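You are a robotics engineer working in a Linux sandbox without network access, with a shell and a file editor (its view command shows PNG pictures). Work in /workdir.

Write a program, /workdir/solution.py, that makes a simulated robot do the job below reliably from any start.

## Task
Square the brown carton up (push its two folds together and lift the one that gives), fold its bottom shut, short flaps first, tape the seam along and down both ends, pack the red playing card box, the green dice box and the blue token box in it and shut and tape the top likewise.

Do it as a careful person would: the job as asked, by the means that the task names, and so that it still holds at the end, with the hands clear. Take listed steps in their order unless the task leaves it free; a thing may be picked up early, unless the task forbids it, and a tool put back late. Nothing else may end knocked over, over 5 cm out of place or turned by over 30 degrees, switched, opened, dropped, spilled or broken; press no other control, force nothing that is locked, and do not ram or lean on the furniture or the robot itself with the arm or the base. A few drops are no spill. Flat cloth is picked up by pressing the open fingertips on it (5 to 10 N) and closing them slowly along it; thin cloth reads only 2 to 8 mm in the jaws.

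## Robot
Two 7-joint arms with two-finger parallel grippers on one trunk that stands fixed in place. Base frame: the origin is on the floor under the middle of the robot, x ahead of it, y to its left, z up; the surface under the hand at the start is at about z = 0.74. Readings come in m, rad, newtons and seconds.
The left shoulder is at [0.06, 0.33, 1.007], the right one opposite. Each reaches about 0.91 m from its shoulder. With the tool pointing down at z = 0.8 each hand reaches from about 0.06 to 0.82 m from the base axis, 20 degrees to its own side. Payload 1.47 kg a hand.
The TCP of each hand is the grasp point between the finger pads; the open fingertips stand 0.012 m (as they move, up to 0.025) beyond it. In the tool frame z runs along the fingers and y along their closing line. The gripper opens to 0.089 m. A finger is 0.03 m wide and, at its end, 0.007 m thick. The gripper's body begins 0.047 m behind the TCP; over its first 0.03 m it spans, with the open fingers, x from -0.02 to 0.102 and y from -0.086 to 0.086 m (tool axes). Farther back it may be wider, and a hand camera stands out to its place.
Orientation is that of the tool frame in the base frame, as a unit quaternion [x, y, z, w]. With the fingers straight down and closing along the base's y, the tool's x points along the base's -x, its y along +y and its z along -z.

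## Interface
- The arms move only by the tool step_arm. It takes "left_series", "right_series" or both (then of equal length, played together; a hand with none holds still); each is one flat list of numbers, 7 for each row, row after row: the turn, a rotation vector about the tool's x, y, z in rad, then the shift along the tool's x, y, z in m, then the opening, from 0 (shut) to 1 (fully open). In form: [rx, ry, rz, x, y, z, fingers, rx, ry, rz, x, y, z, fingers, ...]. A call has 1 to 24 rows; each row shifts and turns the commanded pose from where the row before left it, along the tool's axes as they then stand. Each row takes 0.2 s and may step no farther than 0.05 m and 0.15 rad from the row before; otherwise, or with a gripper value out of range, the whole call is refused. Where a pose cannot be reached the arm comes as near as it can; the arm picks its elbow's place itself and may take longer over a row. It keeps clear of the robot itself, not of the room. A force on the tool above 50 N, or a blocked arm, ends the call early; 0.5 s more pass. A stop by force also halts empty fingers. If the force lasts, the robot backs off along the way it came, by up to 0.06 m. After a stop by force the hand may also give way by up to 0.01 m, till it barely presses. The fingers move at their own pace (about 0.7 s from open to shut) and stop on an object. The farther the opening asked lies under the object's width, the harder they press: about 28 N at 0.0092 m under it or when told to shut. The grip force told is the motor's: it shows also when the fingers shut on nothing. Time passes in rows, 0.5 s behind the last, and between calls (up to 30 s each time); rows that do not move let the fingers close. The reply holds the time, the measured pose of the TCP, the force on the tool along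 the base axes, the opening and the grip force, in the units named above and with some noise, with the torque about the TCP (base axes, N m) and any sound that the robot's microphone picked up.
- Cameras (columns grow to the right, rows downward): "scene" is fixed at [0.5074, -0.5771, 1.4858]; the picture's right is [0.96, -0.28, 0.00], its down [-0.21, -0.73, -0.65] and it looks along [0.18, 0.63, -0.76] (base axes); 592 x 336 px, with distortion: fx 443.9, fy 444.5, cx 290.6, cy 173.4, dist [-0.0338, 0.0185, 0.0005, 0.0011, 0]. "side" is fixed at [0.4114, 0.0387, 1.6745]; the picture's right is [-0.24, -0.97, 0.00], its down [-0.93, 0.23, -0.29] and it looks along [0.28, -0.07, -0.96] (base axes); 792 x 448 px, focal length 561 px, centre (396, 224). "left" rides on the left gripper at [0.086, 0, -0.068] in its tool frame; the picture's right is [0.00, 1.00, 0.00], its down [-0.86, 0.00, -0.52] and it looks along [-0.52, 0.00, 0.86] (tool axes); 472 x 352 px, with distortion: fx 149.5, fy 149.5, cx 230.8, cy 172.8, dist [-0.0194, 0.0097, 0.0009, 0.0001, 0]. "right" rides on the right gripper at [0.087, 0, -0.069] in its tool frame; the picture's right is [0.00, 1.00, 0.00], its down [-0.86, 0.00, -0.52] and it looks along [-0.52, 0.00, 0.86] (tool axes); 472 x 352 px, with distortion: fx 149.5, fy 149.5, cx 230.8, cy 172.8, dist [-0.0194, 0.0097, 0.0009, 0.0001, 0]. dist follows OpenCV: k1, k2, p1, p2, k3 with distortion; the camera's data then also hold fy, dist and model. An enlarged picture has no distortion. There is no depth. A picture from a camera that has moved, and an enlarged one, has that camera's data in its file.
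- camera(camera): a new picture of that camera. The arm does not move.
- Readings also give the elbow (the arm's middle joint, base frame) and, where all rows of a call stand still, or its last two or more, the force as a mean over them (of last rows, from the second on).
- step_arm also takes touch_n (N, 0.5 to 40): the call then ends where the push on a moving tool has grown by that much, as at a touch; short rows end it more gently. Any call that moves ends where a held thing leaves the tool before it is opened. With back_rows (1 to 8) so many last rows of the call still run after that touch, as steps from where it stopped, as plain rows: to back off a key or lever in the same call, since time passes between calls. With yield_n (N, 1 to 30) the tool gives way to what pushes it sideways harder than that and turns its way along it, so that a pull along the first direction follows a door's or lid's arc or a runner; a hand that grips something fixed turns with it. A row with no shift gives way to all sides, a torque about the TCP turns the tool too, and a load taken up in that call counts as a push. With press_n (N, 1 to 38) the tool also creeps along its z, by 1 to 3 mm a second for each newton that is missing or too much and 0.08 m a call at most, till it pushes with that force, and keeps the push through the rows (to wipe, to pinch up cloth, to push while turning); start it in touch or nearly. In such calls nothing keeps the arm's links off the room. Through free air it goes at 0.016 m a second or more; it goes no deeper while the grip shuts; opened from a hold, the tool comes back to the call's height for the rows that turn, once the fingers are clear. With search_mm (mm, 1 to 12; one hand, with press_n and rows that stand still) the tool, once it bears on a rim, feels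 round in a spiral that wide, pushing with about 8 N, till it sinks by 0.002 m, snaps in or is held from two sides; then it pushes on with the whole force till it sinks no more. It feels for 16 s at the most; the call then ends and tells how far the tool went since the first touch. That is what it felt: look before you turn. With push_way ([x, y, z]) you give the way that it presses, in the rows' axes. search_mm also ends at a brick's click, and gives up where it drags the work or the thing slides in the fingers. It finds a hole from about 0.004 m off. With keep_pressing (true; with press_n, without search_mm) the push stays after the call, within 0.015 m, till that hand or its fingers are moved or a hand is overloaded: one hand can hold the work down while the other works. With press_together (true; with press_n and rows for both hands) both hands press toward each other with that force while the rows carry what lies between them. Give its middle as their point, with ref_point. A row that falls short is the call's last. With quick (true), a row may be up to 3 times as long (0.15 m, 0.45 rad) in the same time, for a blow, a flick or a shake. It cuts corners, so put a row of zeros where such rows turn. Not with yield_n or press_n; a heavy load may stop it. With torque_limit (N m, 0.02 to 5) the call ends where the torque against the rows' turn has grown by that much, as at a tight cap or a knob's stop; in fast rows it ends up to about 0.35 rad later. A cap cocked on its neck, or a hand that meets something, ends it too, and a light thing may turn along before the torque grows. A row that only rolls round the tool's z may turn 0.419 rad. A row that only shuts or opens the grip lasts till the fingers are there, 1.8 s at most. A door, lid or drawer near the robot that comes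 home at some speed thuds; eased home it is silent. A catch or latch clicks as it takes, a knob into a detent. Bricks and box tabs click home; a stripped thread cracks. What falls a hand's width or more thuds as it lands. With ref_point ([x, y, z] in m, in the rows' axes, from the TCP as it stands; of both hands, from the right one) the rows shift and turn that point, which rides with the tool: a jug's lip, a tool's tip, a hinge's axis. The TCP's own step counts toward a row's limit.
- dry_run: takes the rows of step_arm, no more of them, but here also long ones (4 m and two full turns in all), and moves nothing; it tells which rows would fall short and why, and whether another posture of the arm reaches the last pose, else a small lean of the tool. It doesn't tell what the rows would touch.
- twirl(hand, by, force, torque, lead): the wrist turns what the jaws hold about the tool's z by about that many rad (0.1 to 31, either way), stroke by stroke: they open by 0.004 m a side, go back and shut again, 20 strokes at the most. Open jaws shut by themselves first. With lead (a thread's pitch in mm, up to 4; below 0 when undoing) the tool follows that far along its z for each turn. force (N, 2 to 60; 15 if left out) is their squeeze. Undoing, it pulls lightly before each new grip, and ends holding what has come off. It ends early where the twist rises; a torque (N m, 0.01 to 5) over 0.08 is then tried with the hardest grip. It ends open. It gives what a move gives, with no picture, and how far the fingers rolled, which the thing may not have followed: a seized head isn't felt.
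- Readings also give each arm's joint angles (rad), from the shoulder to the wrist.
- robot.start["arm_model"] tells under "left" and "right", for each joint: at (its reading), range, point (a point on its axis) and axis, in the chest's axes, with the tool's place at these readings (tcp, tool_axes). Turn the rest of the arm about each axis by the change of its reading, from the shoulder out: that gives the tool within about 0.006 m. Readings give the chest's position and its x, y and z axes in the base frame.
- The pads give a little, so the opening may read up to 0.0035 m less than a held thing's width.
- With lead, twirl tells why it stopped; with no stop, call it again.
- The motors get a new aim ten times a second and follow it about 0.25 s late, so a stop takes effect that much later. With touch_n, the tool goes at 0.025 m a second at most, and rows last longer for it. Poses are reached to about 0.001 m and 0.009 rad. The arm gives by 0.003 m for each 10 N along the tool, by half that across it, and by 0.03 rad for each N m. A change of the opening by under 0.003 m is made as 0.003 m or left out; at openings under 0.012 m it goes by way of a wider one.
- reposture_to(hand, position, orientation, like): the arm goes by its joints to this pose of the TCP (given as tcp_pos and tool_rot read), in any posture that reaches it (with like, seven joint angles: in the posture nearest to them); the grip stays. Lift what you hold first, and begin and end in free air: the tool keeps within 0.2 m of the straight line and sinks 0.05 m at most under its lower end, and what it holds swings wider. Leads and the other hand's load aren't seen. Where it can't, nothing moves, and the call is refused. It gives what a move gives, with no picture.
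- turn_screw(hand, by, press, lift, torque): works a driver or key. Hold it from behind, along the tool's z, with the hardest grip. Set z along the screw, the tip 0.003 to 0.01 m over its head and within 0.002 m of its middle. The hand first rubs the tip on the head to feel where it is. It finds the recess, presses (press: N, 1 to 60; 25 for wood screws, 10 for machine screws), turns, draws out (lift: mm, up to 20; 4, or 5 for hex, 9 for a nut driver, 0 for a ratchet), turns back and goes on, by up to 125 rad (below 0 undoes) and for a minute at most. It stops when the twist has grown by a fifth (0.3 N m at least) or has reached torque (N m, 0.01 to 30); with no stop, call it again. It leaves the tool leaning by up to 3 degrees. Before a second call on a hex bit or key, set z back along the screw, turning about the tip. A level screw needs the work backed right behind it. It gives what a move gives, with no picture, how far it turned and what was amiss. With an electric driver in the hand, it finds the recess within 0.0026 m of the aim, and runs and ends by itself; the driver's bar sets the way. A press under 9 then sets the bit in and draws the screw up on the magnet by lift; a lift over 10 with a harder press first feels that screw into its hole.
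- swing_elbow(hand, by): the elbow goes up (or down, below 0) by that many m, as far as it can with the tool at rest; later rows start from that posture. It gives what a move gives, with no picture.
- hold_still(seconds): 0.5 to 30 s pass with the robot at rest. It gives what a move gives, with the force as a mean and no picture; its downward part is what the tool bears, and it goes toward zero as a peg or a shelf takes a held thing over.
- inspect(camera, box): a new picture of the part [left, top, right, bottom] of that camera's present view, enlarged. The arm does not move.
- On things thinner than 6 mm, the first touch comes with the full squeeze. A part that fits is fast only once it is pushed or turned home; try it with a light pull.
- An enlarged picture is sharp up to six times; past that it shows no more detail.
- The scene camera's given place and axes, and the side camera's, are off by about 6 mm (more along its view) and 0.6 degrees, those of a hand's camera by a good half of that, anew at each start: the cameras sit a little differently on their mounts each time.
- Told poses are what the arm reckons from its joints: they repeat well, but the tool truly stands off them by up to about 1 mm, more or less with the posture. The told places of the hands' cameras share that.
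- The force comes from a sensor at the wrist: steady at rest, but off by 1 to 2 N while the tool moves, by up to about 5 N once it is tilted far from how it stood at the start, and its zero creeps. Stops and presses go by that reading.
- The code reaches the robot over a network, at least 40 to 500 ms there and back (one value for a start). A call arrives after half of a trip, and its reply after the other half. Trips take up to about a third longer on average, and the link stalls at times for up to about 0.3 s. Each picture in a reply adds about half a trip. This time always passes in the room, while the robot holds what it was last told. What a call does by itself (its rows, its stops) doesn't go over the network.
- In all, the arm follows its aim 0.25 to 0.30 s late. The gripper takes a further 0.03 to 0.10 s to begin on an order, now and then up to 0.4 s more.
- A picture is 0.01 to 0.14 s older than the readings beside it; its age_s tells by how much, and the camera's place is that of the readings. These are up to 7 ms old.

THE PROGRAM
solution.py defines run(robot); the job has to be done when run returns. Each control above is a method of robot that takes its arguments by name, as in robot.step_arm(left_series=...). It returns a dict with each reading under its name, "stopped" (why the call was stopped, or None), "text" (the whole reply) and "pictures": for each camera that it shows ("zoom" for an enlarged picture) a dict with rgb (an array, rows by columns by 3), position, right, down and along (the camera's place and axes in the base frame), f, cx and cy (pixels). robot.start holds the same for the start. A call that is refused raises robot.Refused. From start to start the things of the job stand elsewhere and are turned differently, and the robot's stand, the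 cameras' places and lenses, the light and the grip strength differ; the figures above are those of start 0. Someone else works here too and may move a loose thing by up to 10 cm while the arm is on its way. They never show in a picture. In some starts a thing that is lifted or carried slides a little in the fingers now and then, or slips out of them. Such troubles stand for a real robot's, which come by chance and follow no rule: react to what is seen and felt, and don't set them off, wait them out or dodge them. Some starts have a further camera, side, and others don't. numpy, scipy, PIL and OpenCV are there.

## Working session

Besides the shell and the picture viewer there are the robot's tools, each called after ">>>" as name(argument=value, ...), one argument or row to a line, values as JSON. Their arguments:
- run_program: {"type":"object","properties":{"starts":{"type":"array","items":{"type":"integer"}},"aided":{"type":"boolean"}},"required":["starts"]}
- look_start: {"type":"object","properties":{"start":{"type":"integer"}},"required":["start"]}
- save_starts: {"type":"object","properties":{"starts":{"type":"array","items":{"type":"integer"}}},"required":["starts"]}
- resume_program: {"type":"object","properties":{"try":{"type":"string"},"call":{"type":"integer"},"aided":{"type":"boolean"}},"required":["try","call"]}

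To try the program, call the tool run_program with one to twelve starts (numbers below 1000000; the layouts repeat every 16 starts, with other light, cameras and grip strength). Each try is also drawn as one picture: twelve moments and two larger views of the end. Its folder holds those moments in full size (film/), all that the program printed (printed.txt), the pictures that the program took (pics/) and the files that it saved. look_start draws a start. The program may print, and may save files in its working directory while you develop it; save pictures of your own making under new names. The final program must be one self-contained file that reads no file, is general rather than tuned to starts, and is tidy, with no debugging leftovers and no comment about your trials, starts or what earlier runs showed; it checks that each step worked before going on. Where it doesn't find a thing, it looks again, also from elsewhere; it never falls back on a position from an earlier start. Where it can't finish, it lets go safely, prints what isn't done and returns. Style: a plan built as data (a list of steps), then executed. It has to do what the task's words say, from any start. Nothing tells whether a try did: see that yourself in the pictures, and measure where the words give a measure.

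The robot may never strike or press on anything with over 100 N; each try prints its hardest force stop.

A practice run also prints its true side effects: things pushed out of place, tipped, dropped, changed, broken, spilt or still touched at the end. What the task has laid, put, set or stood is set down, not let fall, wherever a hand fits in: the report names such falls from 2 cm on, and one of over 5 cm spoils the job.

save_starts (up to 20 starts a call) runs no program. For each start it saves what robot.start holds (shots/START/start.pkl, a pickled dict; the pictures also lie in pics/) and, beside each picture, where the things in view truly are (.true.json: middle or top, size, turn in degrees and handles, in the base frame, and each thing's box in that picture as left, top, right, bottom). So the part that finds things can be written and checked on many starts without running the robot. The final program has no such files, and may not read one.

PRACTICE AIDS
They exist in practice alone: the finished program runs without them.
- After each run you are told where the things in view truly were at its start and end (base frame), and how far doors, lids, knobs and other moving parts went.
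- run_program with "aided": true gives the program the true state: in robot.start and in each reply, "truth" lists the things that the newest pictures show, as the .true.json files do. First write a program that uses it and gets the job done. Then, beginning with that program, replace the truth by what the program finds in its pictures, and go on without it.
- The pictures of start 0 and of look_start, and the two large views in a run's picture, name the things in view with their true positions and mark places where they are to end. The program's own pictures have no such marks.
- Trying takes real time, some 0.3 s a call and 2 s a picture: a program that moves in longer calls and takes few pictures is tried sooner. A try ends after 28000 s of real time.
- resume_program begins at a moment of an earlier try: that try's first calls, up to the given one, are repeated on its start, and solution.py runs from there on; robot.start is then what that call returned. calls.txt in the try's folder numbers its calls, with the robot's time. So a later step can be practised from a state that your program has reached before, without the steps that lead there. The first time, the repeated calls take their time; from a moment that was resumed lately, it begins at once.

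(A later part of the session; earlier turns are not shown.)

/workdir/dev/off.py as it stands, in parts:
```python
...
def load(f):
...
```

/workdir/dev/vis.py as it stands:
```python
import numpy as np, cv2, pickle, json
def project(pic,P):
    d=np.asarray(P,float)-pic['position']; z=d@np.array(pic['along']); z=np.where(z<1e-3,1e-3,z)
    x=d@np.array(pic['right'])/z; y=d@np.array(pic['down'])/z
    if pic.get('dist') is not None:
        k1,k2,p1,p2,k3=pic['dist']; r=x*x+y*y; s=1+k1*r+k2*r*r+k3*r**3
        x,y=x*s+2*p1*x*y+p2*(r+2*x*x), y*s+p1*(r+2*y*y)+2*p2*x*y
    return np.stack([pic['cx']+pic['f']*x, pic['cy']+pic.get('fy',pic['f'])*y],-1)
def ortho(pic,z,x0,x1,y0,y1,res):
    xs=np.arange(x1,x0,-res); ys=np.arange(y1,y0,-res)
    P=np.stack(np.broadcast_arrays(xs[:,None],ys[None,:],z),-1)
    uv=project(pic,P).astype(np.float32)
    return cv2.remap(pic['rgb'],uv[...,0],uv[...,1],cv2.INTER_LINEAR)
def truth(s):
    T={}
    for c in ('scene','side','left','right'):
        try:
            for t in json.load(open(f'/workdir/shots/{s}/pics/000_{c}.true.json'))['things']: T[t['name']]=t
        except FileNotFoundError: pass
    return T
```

```bash
cd /workdir; cat src/l_pack.py
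```

```text
# ---------------------------------------------------------------------------- steps: packing

SQUEEZE = 0.0025


def seat(carton, colour, grasp):
    return carton.shifted(0, SEATS[colour], grasp.turn_inside - grasp.turn)


def choose_grasp(bench, colour):
    """The grasp that leaves the most room, reach and view where a box lies and in the carton, after its avoidable cost."""
    place, size = bench.places[colour], box_size(colour, bench.rests[colour])
    floor, walls = bench.floor(colour, place), bench.blocks("carton")[:8]
    around, inside = bench.others(colour), walls + bench.blocks(*bench.packed)
    lid = place.world([(x * size[0], y * size[1], floor + size[2]) for x in (-0.4, 0, 0.4) for y in (-0.4, 0, 0.4)])
    best, unavoidable = (np.inf, None), np.inf
    tilts, offsets = sorted(range(-30, 31, 5), key=abs), np.linspace(-1, 1, 7) * (size[1] / 2 - 0.016)
    for tilt, offset, turn in itertools.product(tilts, offsets, (0, 180)):
        grasp = Grasp("left", size, 0, tilt, offset, turn)
        goal = seat(bench.carton, colour, grasp)
        packing = grasp.pose(goal, bench.floor(colour, goal), 0.005)
        room = min(hand_room(packing.moved(lift * Z), inside) for lift in (0, 0.02, 0.04))
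        there = lacking(room, 0.008, 0.002) + (tilt / 25) ** 2 + (offset / 0.02) ** 2
        unavoidable = min(unavoidable, there)
        for hand, way in itertools.product(HANDS, range(0, 360, 90 if size[1] < 0.06 else 180)):
            arm, grasp = bench.rig.arms[hand], Grasp(hand, size, way, tilt, offset, turn)
            picking = grasp.pose(place, floor, 0.01)
            poses = (picking, picking.moved(0.08 * Z), packing.moved(0.19 * Z))
            cost = (there + 2 * (hand == "right") + lacking([FULL_STRETCH - arm.stretch(pose) for pose in poses], 0.01, 0.004)
                    + lacking([145 - abs(arm.twist(pose) + 12) for pose in poses], 0, 6))
            if cost < best[0]:
                eye = picking.pos + 0.06 * Z + picking.rot @ bench.rig.lens[hand].position
                in_view = 1 - np.any([block.hides(lid, eye) for block in walls], 0).mean()
                room = min(hand_room(picking.moved(lift * Z), around) for lift in (0, 0.04, 0.08))
                best = min(best, (cost + lacking(room, 0.006, 0.001) + lacking(in_view, 0.9, 0.08), grasp))
    return best[0] - unavoidable, best[1]


def hover_over(bench, place):
    """Brings the nearer hand above a place, and returns that hand."""
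    hand = "left" if place.y > bench.carton.y - 0.1 else "right"
    arm = bench.rig.arms[hand]
    ahead = unit((place.at() - arm.shoulder) * (1, 1, 0))
    bench.step_aside(hand)
    bench.rig.approach(**{hand: [arm.within_reach(Pose(place.at(height=0.25) - 0.06 * ahead, leaning(-ahead, 12, ahead), 1.0))]})
    return hand


def look_at_box(bench, colour):
    """Measures the place of a box from above. Returns the hand that looks at it."""
    for _ in range(2):
        hand = hover_over(bench, bench.places[colour])
        if bench.sight(colour, hand):
            return hand
        bench.seek([colour])
    raise Failure(f"the {TITLES[colour]} is not where it seemed to be")


def shows_inside(bench, colour):
    """Looks into the carton from above. True if a box's colour shows there, however the box lies."""
    view = bench.rig.picture(hover_over(bench, bench.carton), edge_points(bench.blocks("carton")[:4], 0.03))
    place, contrast = spot([view], look_of(colour, False, 0.015), bench.carton, 0.08)
    inside = contrast > 0.25 and bench.floor(colour, place) > 0
    if inside:
        bench.places[colour] = place
    return inside


def slide_box(bench, colour, hand, reserved=()):
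    """Slides a box under a fingertip to a free place within easy reach."""
    rig, arm, start = bench.rig, bench.rig.arms[hand], bench.places[colour]
    around = bench.others(colour)

    def cost(place):
        way = np.linspace(start.at(height=0.01), place.at(height=0.01), 6)
        return (lacking(clearance(way[2:], around), 0.055, 0.01) + lacking(clearance(way[-1], [*around, *reserved]), 0.08, 0.012)
                + lacking(0.64, np.linalg.norm((place.at() - arm.shoulder)[:2]), 0.01) + overhang(bench, [place.at()], 0.06)
                + ((place.distance(start) - 0.04) / 0.08) ** 2)

    goal = cheapest(cost, start, 0.18, 0)
    height, plain = box_size(colour, bench.rests[colour])[2], fingering(arm, start.at(), 0).rot
    leans = [plain] + [leaning(heading(yaw), 35, plain[:, 0]) for yaw in range(0, 360, 45)]

    def lean_cost(rot):
        poses = [touching(place.at(height=height), Z, rot, 0.0, gap) for place in (start, goal) for gap in (0, 0.04, 0.08)]
        room = [hand_room(pose, around) for pose in poses]
        return lacking(room, 0.01, 0.002) + lacking(FULL_STRETCH, arm.stretch(poses[1]), 0.002)

    lean = min(leans, key=lean_cost)

    def finger(place, gap):
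        return {hand: touching(place.at(height=height), Z, lean, 0.0, gap)}

    rig.approach(**{hand: [arm.within_reach(finger(start, 0.2)[hand]), finger(start, 0)[hand], finger(goal, 0)[hand]]})
    rig.move(rest=2, **{hand: [finger(start, gap)[hand] for gap in (0.05, 0.008)]})
    rig.tare(hand)
    gap, = rig.bear(partial(finger, start), -0.002, 4, -0.008)
    rig.move(step=0.01, **{hand: [finger(goal, gap)[hand], finger(goal, 0.02)[hand]]})
    bench.places[colour] = goal


def clear_away(bench, reserved):
    """Slides aside any box that lies in some blocks."""
    for colour in BOXES:
        if clearance(edge_points(bench.blocks(colour)), reserved) < 0:
            slide_box(bench, colour, look_at_box(bench, colour), reserved)
            look_at_box(bench, colour)


def clear_work_place(bench):
    clear_away(bench, stood(WORK_ROOM, work_place(bench, box_cost=6)))


def find_grasp(bench, colour):
    """A good grasp for a box on the table, which is slid to a better place if need be."""
    for _ in range(3):
        looking = look_at_box(bench, colour)
        if bench.floor(colour, bench.places[colour]):
            return grasp_inside(bench, colour)
        cost, grasp = choose_grasp(bench, colour)
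        if cost < 12 + 6 * bench.attempt:
            return grasp
        slide_box(bench, colour, looking)
    raise Failure(f"the {TITLES[colour]} cannot be grasped")


def grasp_inside(bench, colour):
    """A grasp for a box in the carton. None if it lies askew or leaves the fingers no room."""
    if bench.attempt > 3 or not bench.sight(colour, hover_over(bench, bench.carton), (0.025,)):
        return None
    cost, grasp = choose_grasp(bench, colour)
    return grasp if cost < 50 else None


def pick_up(bench, colour):
    rig, grasp, hand, place = bench.rig, bench.grasp, bench.grasp.hand, bench.places[colour]
    floor = bench.floor(colour, place)
    bench.step_aside(hand)
    above = rig.arms[hand].within_reach(grasp.pose(place, 0.21, 0.015))
    over = grasp.pose(seat(bench.carton, colour, grasp), 0.2)
    rig.approach(**{hand: [above, grasp.pose(place), above, *rig.arms[hand].way_round(above, over)]})
    rig.move(**{hand: grasp.pose(place, floor + 0.06, 0.015)})
    rig.settle(hand)
    bench.confirm(colour, [hand])
    if rig.move(step=0.01, touch=6, **{hand: grasp.pose(place, floor, 0.01)}):
        raise Failure(f"the hand meets something at the {TITLES[colour]}")
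    rig.seize(hand, colour, grasp.pose(place, floor, -SQUEEZE).grip)
    rig.shift(hand, 0.06 * Z, step=0.008)
    rig.move(**{hand: above.opened(rig.aim[hand].grip)})


def set_in(bench, colour):
    rig, grasp, hand = bench.rig, bench.grasp, bench.grasp.hand
    over = grasp.pose(seat(bench.carton, colour, grasp), 0.2, -SQUEEZE)
    rig.approach(**{hand: [rig.arms[hand].within_reach(over), over.moved(-0.18 * Z)]})
    if not bench.sight_carton([hand]) and not bench.sight_carton():
        raise Failure("the carton is not under the hand")
    held, goal = bench.in_hand(hand, grasp.pose(Place(0, 0, 0))), seat(bench.carton, colour, grasp)
    way = [carrying(held, goal.at(height=height), goal.axes) for height in (0.175, 0.105, bench.floor(colour, goal))]
    rig.move(step=0.025, **{hand: way[:2]})
    rig.lower(hand, way[2], over.grip + 0.17, 0.018 + 0.002 * bench.attempt)
    bench.places[colour] = goal
    rig.shift(hand, 0.06 * Z, step=0.015)
    rig.rise(0.22, [hand])
    if not bench.sight(colour, hand, (0.015, 0.04)) and not shows_inside(bench, colour):
        raise Failure(f"the {TITLES[colour]} is not to be seen in the carton")


def pack(bench, colour):
    """Sets a box on its seat. One that has fallen into the carton stays as it lies if no hand can take it there."""
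    if colour not in bench.rig.holding.values():
        fallen = colour in bench.rig.lost
        if fallen:
            bench.view_carton(choices=dict.fromkeys((NEAR, RIGHT, FAR, LEFT), range(-70, 41, 5)))
        bench.grasp = (grasp_inside if fallen and shows_inside(bench, colour) else find_grasp)(bench, colour)
        if bench.grasp:
            pick_up(bench, colour)
    if bench.grasp:
        set_in(bench, colour)
    bench.packed.append(colour)


def return_box(bench, colour):
    rig, grasp, place = bench.rig, bench.grasp, bench.places[colour]
    laid = grasp.pose(place, bench.floor(colour, place), -SQUEEZE)
    rig.approach(**{grasp.hand: [rig.arms[grasp.hand].lifted(laid, 0.24), laid]})
    rig.move(**{grasp.hand: laid.moved(0.045 * Z)})
    rig.lower(grasp.hand, laid, laid.grip + 0.25)
    rig.rise(0.24, [grasp.hand])
```

```bash
cd /workdir/dev; cat wayplot.py; echo ------; cat t_gw.py; echo ------; cat fake.py; echo -----; cat all.sh; echo ----; cat harness.py; echo ----; cat x_set.py; cat build.py
```

```text
"""top view of the gun's way over the table, per layout"""
import sys; args=sys.argv[1:]; sys.argv=sys.argv[:1]
from fake import *
import vis
res=0.0022; x0,x1,y0,y1=0.2,1.05,-1.0,-0.05
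def tile(s,wayf):
    st=pickle.load(open(f'/workdir/shots/{s}/start.pkl','rb'))
    im=vis.ortho(st['pictures']['scene'],0.745,x0,x1,y0,y1,res)
    for c in ('side','right'):
        if c in st['pictures']: o=vis.ortho(st['pictures'][c],0.745,x0,x1,y0,y1,res); m=im.sum(-1)==0; im[m]=o[m]
    im=np.ascontiguousarray(im[...,::-1]); f=lambda p:(int((y1-p[1])/res),int((x1-p[0])/res))
    b=layout(s); b.stance='on flaps'; b.angles[:]=90; b.carton=work_place(b); c=b.carton
    cv2.polylines(im,[np.array([f(c.at(a*END,k*FLANK)) for a,k in((1,1),(1,-1),(-1,-1),(-1,1))])],True,(255,255,255),2)
    out=[]
    for i,p in enumerate(wayf(b)):
        R=p.rot@GUN_HELD.rot; o=p.pos+p.rot@GUN_HELD.pos; nose,tail=o+R@GUN_ROLLER,o+R@(-.153,-.016,.029)
        col=(255-28*i,28*i,0) if i<9 else (0,255,255); cv2.line(im,f(nose),f(tail),col,2); cv2.circle(im,f(nose),4,col,-1); cv2.circle(im,f(o+R@GUN_ROLL),3,(0,0,255),-1)
        out.append('%d/%d/%d'%(np.degrees(np.arcsin(-R[2,0])),np.degrees(np.arcsin(R[2,1])),100*((o+R@GUN_ROLL)[2]-TABLE)))
    print(s,np.round(c,2),*out); cv2.putText(im,str(s),(5,20),0,0.7,(0,255,0),2); return im
if __name__=='__main__': mont([tile(int(s),way_to_carton) for s in args],3)
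------
from fake import *
GP=(edge_points(stood(gun_blocks(),Place(0,0,0)),.02)-GUN_GRASP.pos)@GUN_GRASP.rot
for n in range(16):
    b=layout(n); b.places['carton']=work_place(b); b.stance='on flaps'; b.angles[:]=90,50,90,50,90; g=b.places['gun']
    way=gun_way(g,b.carton,b.stance); out=[]
    for p in way:
        pts=GP@p.rot.T+p.pos; pts[:,2]+=TABLE+.05-pts[:,2].min()
        out.append('%3.0f'%(1e3*clearance(pts,b.blocks('carton','leaflet'))))
    print(n,np.round(g,2),np.round(b.carton,2),*out,np.round(way[-1].pos-way[0].pos,2))
------
"""kinematic dry run: python fake.py layouts [v] [stop=n]"""
from off import *
import traceback
L=pickle.load(open('/workdir/dev/layouts.pkl','rb'))
START=pickle.load(open('/workdir/shots/9/start.pkl','rb'))
WEIGHT=np.ones(7); LOGS=[]; VERB='v' in sys.argv
class Fake:
    class Refused(Exception): pass
    def __init__(s):
        s.start=START; s.rep=[]; s.arms={h:Arm(h,START['arm_model'][h],np.array(START['chest position'])) for h in HANDS}
        s.q={h:np.array(START[h+'_joint angles']) for h in HANDS}; s.g=dict(left=1,right=1); s.t=0
        s.cmd={h:s.arms[h].forward(s.q[h])[:2] for h in HANDS}; s.start=dict(START,**s.reply())
    def reply(s,text=''):
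        r=dict(t=s.t,text=text,stopped=None)
        for h in HANDS:
            p,R=s.arms[h].forward(s.q[h])[:2]
            r.update({h+'_tcp_pos':p,h+'_tool_rot':Rotation.from_matrix(R).as_quat(),h+'_wrist_force':np.zeros(3),h+'_gripper_width':s.g[h]*FULL_OPENING,h+'_joint angles':s.q[h]})
        return r
    def where(s): return '>'.join([f.name for f in traceback.extract_stack() if f.filename=='<string>' and f.name not in('play','move','call','shift','grip','perform','<lambda>')])
    def note(s,h):
        a=s.arms[h]; q=s.q[h]; p,R,P,_=a.forward(q)
        LOGS.append(dict(w=s.w,h=h,q=q,sw=a.swivel(q),P=P,pose=Pose(p,R,s.g[h]),room=np.minimum(q-a.limits[:,0],a.limits[:,1]-q)))
        if s.check: s.check(LOGS[-1])
    check=None
    def step_arm(s,**a):
        rows={h:np.reshape(a[h+'_series'],(-1,7)) for h in HANDS if h+'_series' in a}; s.w=s.where()
        for i in range(len(next(iter(rows.values())))):
            s.t+=.2
            for h,r in rows.items():
                p,R=s.cmd[h]; p,R=s.cmd[h]=p+R@r[i,3:6],R@turn_matrix(r[i,:3]); s.g[h]+=np.clip(r[i,6]-s.g[h],-.28,.28); arm=s.arms[h]; q=s.q[h]
                for k in range(25):
                    pos,rot,P,A=arm.forward(q); e=np.r_[p-pos,turn_vector(R@rot.T)]
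                    if np.linalg.norm(e)<2e-4: break
                    J=np.vstack([np.cross(A,pos-P).T,A.T])*WEIGHT; dq=WEIGHT*(J.T@np.linalg.solve(J@J.T+1e-4*np.eye(6),e))
                    q=np.clip(q+dq*min(1,.1/abs(dq).max()),arm.limits[:,0],arm.limits[:,1])
                s.q[h]=q; s.note(h)
                if np.linalg.norm(e)>.004:
                    print('   SHORT',s.w,h,np.round(q,1)); s.cmd[h]=(pos,rot); return s.reply('out of reach')
        s.t+=.7; s.say(rows); return s.reply()
    def say(s,hs):
        if VERB: print(s.w,*['%s sw%.0f %s'%(h[0],s.arms[h].swivel(s.q[h]),np.round(s.q[h],1)) for h in hs])
    def reposture_to(s,hand,position,orientation,like):
        s.w=s.where(); q0=s.q[hand]; s.rep.append(s.w.split('>')[0][:6]+hand[0].upper())
        for k in np.linspace(0,1,9)[1:]: s.q[hand]=q0+k*(np.array(like)-q0); s.note(hand)
        s.cmd[hand]=s.arms[hand].forward(s.q[hand])[:2]; s.t+=3; s.say([hand]); return s.reply()
def layout(n):
    l=L[n]; b=Bench(Rig(Fake())); b.front=Place(*l['front']); b.places={k:Place(*l[k]) for k in('leaflet','gun','carton',*BOXES)}
    b.places['carton']=b.carton._replace(yaw=wrap(b.carton.yaw+90)-90); b.leftmost=max(b.front.local(b.places[k].at())[1] for k in BOXES); return b
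Bench.sight_carton=lambda s,*a,**k:s.doubts.clear() or True; Bench.sight=lambda *a,**k:True; Rig.picture=lambda *a,**k:None
def _bear(s,poses_at,gap,*a): s.move(**poses_at(max(np.max(gap),-.004))); return np.broadcast_to(gap,len(poses_at(0)))
Rig.bear=_bear; Rig.check_holds=lambda s:None; Rig.width=lambda s,h:.022
import off; off.seam_is_taped=lambda b:True; off.print=print
Bench.in_hand=lambda s,hand,g,*a: Pose((TABLE*Z-g.pos)@g.rot,g.rot.T,s.rig.aim[hand].grip)
class Loud(list):
    def __contains__(s,x): return True
def _force(s,hand):
    f=sys._getframe(1)
    if f.f_code.co_name=='roll_along': l=f.f_locals; return 6.5*(Z*cos(l['facing'])+l['place'].along*sin(l['facing']))
    return np.zeros(3)
Rig.force=_force
def segd(a,b,c,d):
    A=np.linspace(a,b,8);B=np.linspace(c,d,8); return np.linalg.norm(A[:,None]-B,axis=-1).min()
def dry(n,stop=99):
    b=layout(n); b.rig.sounds=Loud(); b.rig.reading.update(left_grasp_force=20,right_grasp_force=20); last={}; worst={}; T=[b.rig.robot.t]
    def flag(k,e,v,lim):
        if v<lim: worst[k]=min(worst.get(k,(9e9,)),(v,e['w'].split('>')[-1][:6]+e['h'][0].upper()))
    def check(e):
        h=e['h']; last[h]=e; P=e['P']; o=last.get(HANDS[h=='left'])
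        flag('J%d'%(e['room'].argmin()+1),e,e['room'].min(),.12); flag('sw-',e,e['sw'],-35); flag('sw+',e,-e['sw'],-100)
        arm=np.concatenate([np.linspace(P[3],P[5],6),np.linspace(P[5],e['pose'].pos-.15*e['pose'].rot[:,2],4)])
        flag('armz',e,arm[:,2].min()-TABLE,.12); flag('mast',e,np.linalg.norm(arm[:,:2]-(-.1,0),axis=1).min(),.2)
        e['L']=b.rig.arms[h].links(e['q']); flag('armleaf',e,clearance(e['L'],b.blocks('leaflet'))-LINK_RADIUS,.015); flag('armcarton',e,clearance(e['L'],b.blocks('carton'))-LINK_RADIUS,.012)
        pts=hand_points(round(float(e['pose'].grip),1))[::5]@e['pose'].rot.T+e['pose'].pos
        if b.rig.holding[h]=='gun':
            g=on_gun(Place(0,0,0)); gp=(edge_points(stood(gun_blocks(),Place(0,0,0)),.02)-g.pos)@g.rot@e['pose'].rot.T+e['pose'].pos; pts=np.r_[pts,gp]
            if 'repost' in e['w']: flag('guncarton',e,clearance(gp,b.blocks('carton')),.04); flag('gunlow',e,gp[:,2].min()-TABLE,.05)
        e['pts']=pts
        for k in b.places:
            if k in b.packed or k==b.rig.holding[h] or k=='gun' and 'gun' in e['w'] or k in cur.arguments or 'slide_box' in e['w'] and k in BOXES: continue
            if k=='gun' and 'seize' in e['w']: continue
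            if k=='carton' and not any(w in e['w'] for w in('repost','approach','stand_by','gun')) or k=='carton' and 'rise' in e['w']: continue
            flag(k,e,clearance(pts,b.blocks(k)),.008 if k!='carton' else .003)
        if o:
            flag('hands',e,min(clearance(pts,hand_blocks(o['pose'])),clearance(o['pts'],hand_blocks(e['pose']))),.008)
            flag('arms',e,np.linalg.norm(e['L'][:,None]-o['L'],axis=-1).min()-2*LINK_RADIUS,.02)
    next(b.overviews()); b.rig.robot.check=check; out=[]
    for i,cur in list(enumerate(PLAN))[2:stop]:
        try: cur.action(b,*cur.arguments)
        except Failure as e: out.append('%d FAIL %s'%(i,e)); b.rig.holding=dict.fromkeys(HANDS); stop=0
        if i==4: worst.pop('armcarton',0)
        out+=['%d %s %s %s'%(i,w,k,'%.1f'%v if k[0] in 'Js' else int(1e3*v)) for k,(v,w) in worst.items()]; worst.clear()
        if not stop: break
    print('L%d'%n,np.round(b.carton,2),'t%.0f'%b.rig.robot.t,'rep',','.join(b.rig.robot.rep) if 'r' in sys.argv else len(b.rig.robot.rep),' | '.join(out))
if __name__=='__main__':
    stop=[int(a[5:]) for a in sys.argv if a.startswith('stop=')]
    for n in [int(a) for a in sys.argv[1:] if a.isdigit()] or range(16): dry(n,*stop)
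-----
export OMP_NUM_THREADS=1; cd /workdir/dev; python fake.py 0 1 2 3 4 5 6 7 $@ > /tmp/a.txt 2>&1 & python fake.py 8 9 10 11 12 13 14 15 $@ > /tmp/b.txt 2>&1; wait; cat /tmp/a.txt /tmp/b.txt | cut -c1-330
----
import pickle, os, sys, time, glob, traceback
np.set_printoptions(precision=4, suppress=True, linewidth=170)
TRUTH={}; SEEN={}; COUNT=[0]; VIEWS=[]; BENCH=[None]; LOG=open('log.txt','w'); BRIEF=[]
def log(*a): print(COUNT[0],*a,file=LOG); LOG.flush()
def _note(r):
    for t in r.get('truth') or []:
        k=t['name'].replace('brown carton ',''); TRUTH[k]=t; SEEN[k]=COUNT[0]
_call=Rig.call
def _where():
    fs=[f for f in traceback.extract_stack() if f.name not in('_where','_call2','play','move','call','<module>','shift','grip','run','perform','<lambda>','<listcomp>','_picture2','picture','wrapped') and f.filename==_call.__code__.co_filename]
    return '>'.join(f.name for f in fs[:3])+''
def _call2(s,name,**a):
    try: r=_call(s,name,**a)
    except s.robot.Refused as e: log('REFUSED',name,str(e)[:200]); COUNT[0]+=int(CFG.get('refcount',0)); raise
    COUNT[0]+=1; _note(r)
    if name not in('inspect','camera'):
        extra=[l for l in r['text'].split('\n') if not l.startswith(('t:','left_','right_','chest','left joints','right joints','stops so far'))]
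        hs=[h for h in HANDS if h+'_series' in a or a.get('hand')==h]
        log('t%.0f'%r['t'],_where(),*['%s F%s w%.1f/%.0f e%.1f sw%.0f q%s'%(h[0].upper(),np.round(s.force(h),1),1e3*s.width(h),r[h+'_grasp_force'],1e3*np.linalg.norm(s.measured(h).pos-s.aim[h].pos),s.arms[h].swivel(s.joints(h)),np.round(s.joints(h)[4:],1)) for h in hs],('TEXT '+' | '.join(extra)[:260]) if extra else '')
    return r
Rig.call=_call2
_picture=Rig.picture
def _picture2(s,hand,*a,**k):
    v=_picture(s,hand,*a,**k); v.pose=s.measured(hand); v.hand=hand; VIEWS.append(v); del VIEWS[:-8]; return v
Rig.picture=_picture2
def plain(o):
    if isinstance(o,(Pose,Place,Block,Fit,Grasp)): return ('@',type(o).__name__,[plain(x) for x in o])
    if isinstance(o,(Rig,Bench,Arm,View)): return ('@@',type(o).__name__,{k:plain(v) for k,v in o.__dict__.items() if k not in('robot','tones','unhidden','obstacles','troubles')})
    if isinstance(o,dict): return {k:plain(v) for k,v in o.items() if k not in('pictures','truth')}
    if isinstance(o,list) or type(o) is tuple and any(isinstance(x,Place) for x in o): return [plain(v) for v in o]
    return o
def rich(o):
    if isinstance(o,tuple) and len(o)==3 and isinstance(o[0],str) and o[0]=='@': return None if o[1]=='Grasp' and len(o[2])<6 else globals()[o[1]](*[rich(x) for x in o[2]])
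    if isinstance(o,tuple) and len(o)==3 and isinstance(o[0],str) and o[0]=='@@':
        x=object.__new__(globals()[o[1]]); x.__dict__.update(rich(o[2])); return x
    if isinstance(o,dict): return {k:rich(v) for k,v in o.items()}
    if isinstance(o,list): return [rich(v) for v in o]
    return o
def fresh(n=2): return {k:t for k,t in TRUTH.items() if SEEN[k]>COUNT[0]-n}
def keep(tag,views,**more):
    b=BENCH[0]
    pickle.dump(plain(dict(tag=tag,views=list(views),truth=fresh(len(views)),T=fresh(len(views)),bench={k:v for k,v in b.__dict__.items() if k!='rig'},**more)),open('shot_%04d_%s.pkl'%(COUNT[0],tag),'wb'))
exec(open('/workdir/dev/truth.py').read())
_fit=Bench.fit_carton
def _fit2(s,views,reach,turn,choices):
    t=time.process_time(); f=_fit(s,views,reach,turn,choices); keep('carton',views,args=[reach,turn,choices],fit=f)
    log('FIT',s.stance,'n%d'%len(views),'at',np.round(f.place,3),'sup %.2f'%f.support,dict(zip(choices,np.round(f.angles).astype(int).tolist())),carton_error(fresh(len(views)),s,f),'%.1fs'%(time.process_time()-t)); return f
Bench.fit_carton=_fit2
_sight=Bench.sight
def _sight2(s,name,*a,**k):
    r=_sight(s,name,*a,**k); keep(name,VIEWS[-1:]); T=fresh(1).get(NAMES[name])
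    log('SIGHT',name,r,'rest%d'%s.rests[name],np.round(s.places[name],3),'err',err(s.places[name],Place(*T['centre'][:2],T['yaw']),360 if name=='gun' else 180) if T else '?'); return r
Bench.sight=_sight2
def _sig(r): return np.r_[r['t']/100,r['left_tcp_pos'],r['right_tcp_pos']]
def run(robot):
    first=0; t0=time.time()
    if robot.start['t']>0.5:
        fs=glob.glob('/workdir/dev/st/*.st'); f=min(fs,key=lambda f:(round(np.linalg.norm(np.array(os.path.basename(f)[:-3].split('_'),float)-_sig(robot.start)),3),-os.path.getmtime(f)))
        f='/workdir/runs/'+CFG['state']+'.st' if 'state' in CFG else f
        bench,first,COUNT[0],tr=pickle.load(open(f,'rb')); bench=rich(bench); bench.rig.robot=robot; bench.rig.troubles=(Failure,robot.Refused); bench.packed=list(bench.packed); bench.rig.__dict__.setdefault('lost',set()); bench.__dict__.setdefault('home',bench.places.get('gun')); bench.rig.reading.update(robot.start); TRUTH.update(tr); SEEN.update(dict.fromkeys(tr,-9))
        log('resumed',os.path.basename(f),_sig(robot.start))
        for o,n in((bench,Bench(bench.rig)),):
            for k,v in n.__dict__.items(): o.__dict__.setdefault(k,v)
        bench.rig.obstacles=partial(bench.blocks,'carton','leaflet')
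    else: bench=Bench(Rig(robot))
    BENCH[0]=bench; _note(robot.start); first=int(CFG.get('first',first))
    globals()['ATTEMPTS']=int(CFG.get('tries',ATTEMPTS))
    try:
        if 'before' in globals(): before(bench)
        for i in range(first,len(PLAN)+1):
            pickle.dump((plain(bench),i,COUNT[0],TRUTH),open('/workdir/dev/st/'+'_'.join('%.4f'%x for x in _sig(bench.rig.reading))+'.st','wb'))
            pickle.dump((plain(bench),i,COUNT[0],TRUTH),open('%d.st'%i,'wb'))
            BRIEF.append('%d@%d'%(i,COUNT[0]))
            if i>=int(CFG.get('stop',len(PLAN))): break
            log('=====',i,PLAN[i].title)
            if not perform(bench,PLAN[i]): print('GAVE UP',i,PLAN[i].title); break
        if 'after' in globals(): after(bench)
    except Exception: print('CRASH',repr(sys.exc_info()[1])[:200],*['%s:%d'%(f.name,f.lineno) for f in traceback.extract_tb(sys.exc_info()[2])])
    print(' '.join(BRIEF),'t %.0f real %.0f'%(bench.rig.reading['t'],time.time()-t0))
_inhand=Bench.in_hand
def _inhand2(s,hand,grasped,*a):
    name=s.rig.holding[hand]; r=None
    try: r=_inhand(s,hand,grasped,*a); return r
    finally:
        p=s.rig.measured(hand); keep('held'+name,VIEWS[-1:],grasped=grasped); T=fresh(1).get(NAMES[name])
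        if r is not None:
            c=p.pos+p.rot@(r.pos+r.rot@((GUN_MIDDLE if name=='gun' else BOXES[name][2]/2)*Z))
            log('HELD',name,'slip',np.round(1e3*(grasped.rot@r.pos+grasped.pos-TABLE*Z),1),np.round(np.degrees(turn_vector(grasped.rot@r.rot)),1),'err',np.round(1e3*(c-T['centre']),1) if T else '?')
Bench.in_hand=_inhand2

_cg=choose_grasp
def choose_grasp(b,c):
    r=_cg(b,c); log('GRASP',c,'%.1f'%r[0],r[1] and '%s %s way %d tilt %d off %.3f in %d'%r[1]); return r

_letgo=let_go
def let_go(b):
    log('TROUBLE',repr(sys.exc_info()[1]),'<'.join('%s:%d'%(f.name,f.lineno) for f in traceback.extract_tb(sys.exc_info()[2])[:0:-1])); _letgo(b)
_ct=seam_is_taped
def seam_is_taped(b):
    r=_ct(b); keep('tape',VIEWS[-2:]); log('SEAM',r); return r
_me=mount_errors
def mount_errors(shots,outline):
    r=_me(shots,outline); keep('mount',[s[2] for s in shots],fits=[s[3] for s in shots]); log('MOUNT',*[np.round(1e3*r[h],1) for h in HANDS]); return r
_si=shows_inside
def shows_inside(b,c):
    r=_si(b,c); keep('inside'+c,VIEWS[-1:]); T=fresh(1).get(NAMES[c]); log('INSIDE',c,r,np.round(b.carton.local(b.places[c].at()),3),'true',T and np.round(b.carton.local(T['centre']),3)); return r
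_pe=Bench.pick_out_on_edge
def _pe2(s,views):
    t=time.process_time(); r=_pe(s,views); keep('edge',views); log('SIGHT edge',r,s.rests['gun'],np.round(s.places['gun'],3),'true',TRUTH.get('red tape gun',{}).get('handles'),'%.0fs'%(time.process_time()-t)); return r
Bench.pick_out_on_edge=_pe2
----
def before(bench):
    rig=bench.rig; rig.holding=dict.fromkeys(HANDS); rig.aim={h:rig.measured(h,min(rig.width(h)/FULL_OPENING,1)) for h in HANDS}; COUNT[0]=int(CFG['call'])
    if 'lost' in CFG: rig.lost.add(CFG['lost'])
    if 'mount' in CFG: rig.mount_error=pickle.load(open('/workdir/dev/mount_%s.pkl'%CFG['mount'],'rb'))
    rig.tare(*HANDS)
    for k in ('carton','gun',*BOXES):
        if k in CFG: bench.places[k]=Place(*eval(CFG[k]))
    if 'gun' in CFG: bench.home=bench.places['gun']
    if 'stance' in CFG: bench.state=(bench.carton,CFG['stance'],(90,0,0,0,0),90)
"""usage: build.py [final] | [scratch.py] [key=value ...]   -> /workdir/solution.py"""
import sys,glob
src=''.join(open(f).read() for f in sorted(glob.glob('/workdir/src/*.py')))
args=sys.argv[1:]
if args!=['final']:
    cfg=dict(a.split('=',1) for a in args if '=' in a)
    src+='\n\nCFG=%r\n'%cfg+open('/workdir/dev/harness.py').read()
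    for a in args:
        if '=' not in a: src+='\n'+open('/workdir/dev/'+a).read()
open('/workdir/solution.py','w').write(src); compile(src,'solution.py','exec')
```

```bash
cd /workdir/dev; python - <<'E'
import pickle
L=pickle.load(open('layouts.pkl','rb'))
for k,v in (L.items() if isinstance(L,dict) else enumerate(L)):
    print(k,{a:[round(float(x),2) for x in b] for a,b in v.items() if a in('front','gun','leaflet')})
E
ls /workdir/shots | head -30; python - <<'E'
import json,glob
f=sorted(glob.glob('/workdir/shots/0/pics/*scene*.true.json'))
print(f)
d=json.load(open(f[0]))
print(json.dumps(d)[:2500])
E
```

```text
13 {'front': [0.24, -0.26, -4.0], 'leaflet': [0.71, -0.31, 0.0], 'gun': [0.48, -0.53, 15.0]}
0 {'front': [0.42, -0.23, 6.0], 'leaflet': [0.83, -0.03, 16.0], 'gun': [0.67, -0.45, 30.0]}
1 {'front': [0.32, -0.24, 6.0], 'leaflet': [0.72, -0.17, 18.0], 'gun': [0.6, -0.49, 10.0]}
2 {'front': [0.4, -0.21, 14.0], 'leaflet': [0.86, -0.02, 10.0], 'gun': [0.74, -0.38, 20.0]}
3 {'front': [0.29, -0.28, -14.0], 'leaflet': [0.75, -0.31, -14.0], 'gun': [0.51, -0.68, -8.0]}
4 {'front': [0.34, -0.25, 2.0], 'leaflet': [0.73, -0.3, 4.0], 'gun': [0.54, -0.43, 11.0]}
5 {'front': [0.34, -0.29, -14.0], 'leaflet': [0.7, -0.58, -16.0], 'gun': [0.49, -0.65, 1.0]}
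6 {'front': [0.26, -0.26, -6.0], 'leaflet': [0.74, -0.31, -4.0], 'gun': [0.53, -0.63, 13.0]}
7 {'front': [0.27, -0.29, -12.0], 'leaflet': [0.68, -0.53, -10.0], 'gun': [0.4, -0.65, 0.0]}
8 {'front': [0.37, -0.28, -10.0], 'leaflet': [0.82, -0.33, -12.0], 'gun': [0.59, -0.63, 350.0]}
9 {'front': [0.4, -0.23, 4.0], 'leaflet': [0.82, -0.02, 6.0], 'gun': [0.72, -0.46, -10.0]}
10 {'front': [0.34, -0.27, -8.0], 'leaflet': [0.81, -0.34, -8.0], 'gun': [0.6, -0.6, 10.0]}
11 {'front': [0.32, -0.27, -10.0], 'leaflet': [0.81, -0.33, -8.0], 'gun': [0.56, -0.55, 350.0]}
12 {'front': [0.35, -0.23, 8.0], 'leaflet': [0.8, -0.01, 4.0], 'gun': [0.66, -0.41, 0.0]}
14 {'front': [0.3, -0.26, -4.0], 'leaflet': [0.77, -0.22, -8.0], 'gun': [0.57, -0.52, 350.0]}
15 {'front': [0.41, -0.24, 2.0], 'leaflet': [0.85, -0.1, -8.0], 'gun': [0.64, -0.44, 340.0]}
0
1
10
11
12
13
14
15
2
3
4
5
6
7
8
9
['/workdir/shots/0/pics/000_scene.true.json']
{"time_s": 0.0, "things": [{"name": "red playing card box", "centre": [0.478, 0.166, 0.75], "size": [0.058, 0.089, 0.02], "yaw": -72.0, "tilt": 0, "foot_top_z": [0.74, 0.76], "box": [159, 134, 207, 169]}, {"name": "brown carton inside", "top": [0.633, -0.021, 0.813], "size": [0.188, 0.128], "yaw": -105.0}, {"name": "green dice box", "centre": [0.481, 0.071, 0.758], "size": [0.052, 0.055, 0.036], "yaw": -134.0, "tilt": 0, "foot_top_z": [0.74, 0.776], "box": [171, 161, 208, 196]}, {"name": "blue token box", "centre": [0.679, 0.16, 0.756], "size": [0.055, 0.07, 0.032], "yaw": -164.0, "tilt": 0, "foot_top_z": [0.74, 0.772], "box": [251, 117, 286, 152]}, {"name": "brown carton back bottom flap", "centre": [0.557, -0.146, 0.751], "handles": [[0.522, -0.17, 0.751]], "moves": "turns", "axis": [-0.26, -0.97, 0.0], "pivot": [0.592, -0.155, 0.751], "now": 0.0, "shut_open": [90.0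, 0.0], "box": [224, 214, 265, 306]}, {"name": "brown carton right bottom flap", "centre": [0.553, -0.176, 0.744], "handles": [[0.533, -0.147, 0.743]], "moves": "turns", "axis": [0.26, 0.97, -0.03], "pivot": [0.588, -0.185, 0.744], "now": -0.0, "shut_open": [90.0, 0.0], "box": [227, 305, 264, 307]}, {"name": "brown carton back wall", "centre": [0.636, -0.167, 0.751], "moves": "turns", "axis": [-0.97, 0.26, 0.0], "pivot": [0.61, -0.263, 0.749], "now": 178.0, "shut_open": [90.0, 0.0], "box": [264, 212, 318, 307]}, {"name": "brown carton right wall", "centre": [0.628, -0.196, 0.744], "moves": "turns", "axis": [-0.97, 0.26, 0.0], "pivot": [0.646, -0.128, 0.743], "now": 2.0, "shut_open": [90.0, 0.0], "box": [266, 306, 315, 308]}, {"name": "brown carton front bottom flap", "centre": [0.593, -0.01, 0.742], "handles": [[0.575, 0.028, 0.742]], "moves": "turns", "axis": [0.26, 0.97, 0.0], "pivot": [0.628, -0.02, 0.742], "now": 0.0, "shut_open": [90.0, 0.0], "box": [231, 167, 266, 215]}, {"name": "brown carton left bottom flap", "centre": [0.605, 0.018, 0.748], "handles": [[0.572, 0.003, 0.749]], "moves": "turns", "axis": [-0.26, -0.97, 0.03], "pivot": [0.639, 0.008, 0.748], "now": 0.0, "shut_open": [90.0, 0.0], "box": [233, 165, 269, 213]}, {"name": "brown carton right top flap", "centre": [0.703, -0.216, 0.744], "handles": [[0.729, -0.223, 0.744]], "moves": "turns", "axis": [-0.26, -0.97, 0.03], "pivot": [0.668, -0.206, 0.744], "now": -0.0, "shut_open": [90.0, 0.0], "box": [318, 304, 355, 305]}, {"name": "brown carton back top flap", "centre": [0.714, -0.188, 0.751], "handles": [[0.741, -0.195, 0.751]]
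```

```bash
cd /workdir/dev; python wayplot.py 8 9 11 13 14 2
```

```text
8 [  0.49  -0.27 -87.6 ] 0/0/8 2/-16/9 9/-31/10 19/-41/11 32/-44/11 47/-38/12 62/-26/14 78/-11/16 85/5/18
9 [  0.49  -0.22 -84.  ] 0/0/8 2/-16/9 9/-31/10 19/-41/11 32/-44/11 47/-38/12 62/-26/14 78/-11/16 85/5/18
11 [  0.46  -0.25 -81.6 ] 0/0/8 2/-16/9 9/-31/10 19/-41/11 32/-44/11 47/-38/12 62/-26/14 78/-11/16 85/5/18
13 [  0.45  -0.24 -79.2 ] 0/0/8 2/-16/9 9/-30/10 19/-41/11 32/-44/11 47/-38/12 62/-26/14 78/-11/16 85/5/18
14 [  0.45  -0.21 -76.8 ] 0/0/8 2/-16/9 9/-31/10 19/-41/11 32/-44/11 47/-38/12 62/-26/14 78/-11/16 85/5/18
2 [  0.49  -0.15 -76.8 ] 0/0/8 2/-16/9 9/-30/10 20/-41/11 32/-44/11 47/-38/12 62/-26/14 78/-11/16 85/5/18
```

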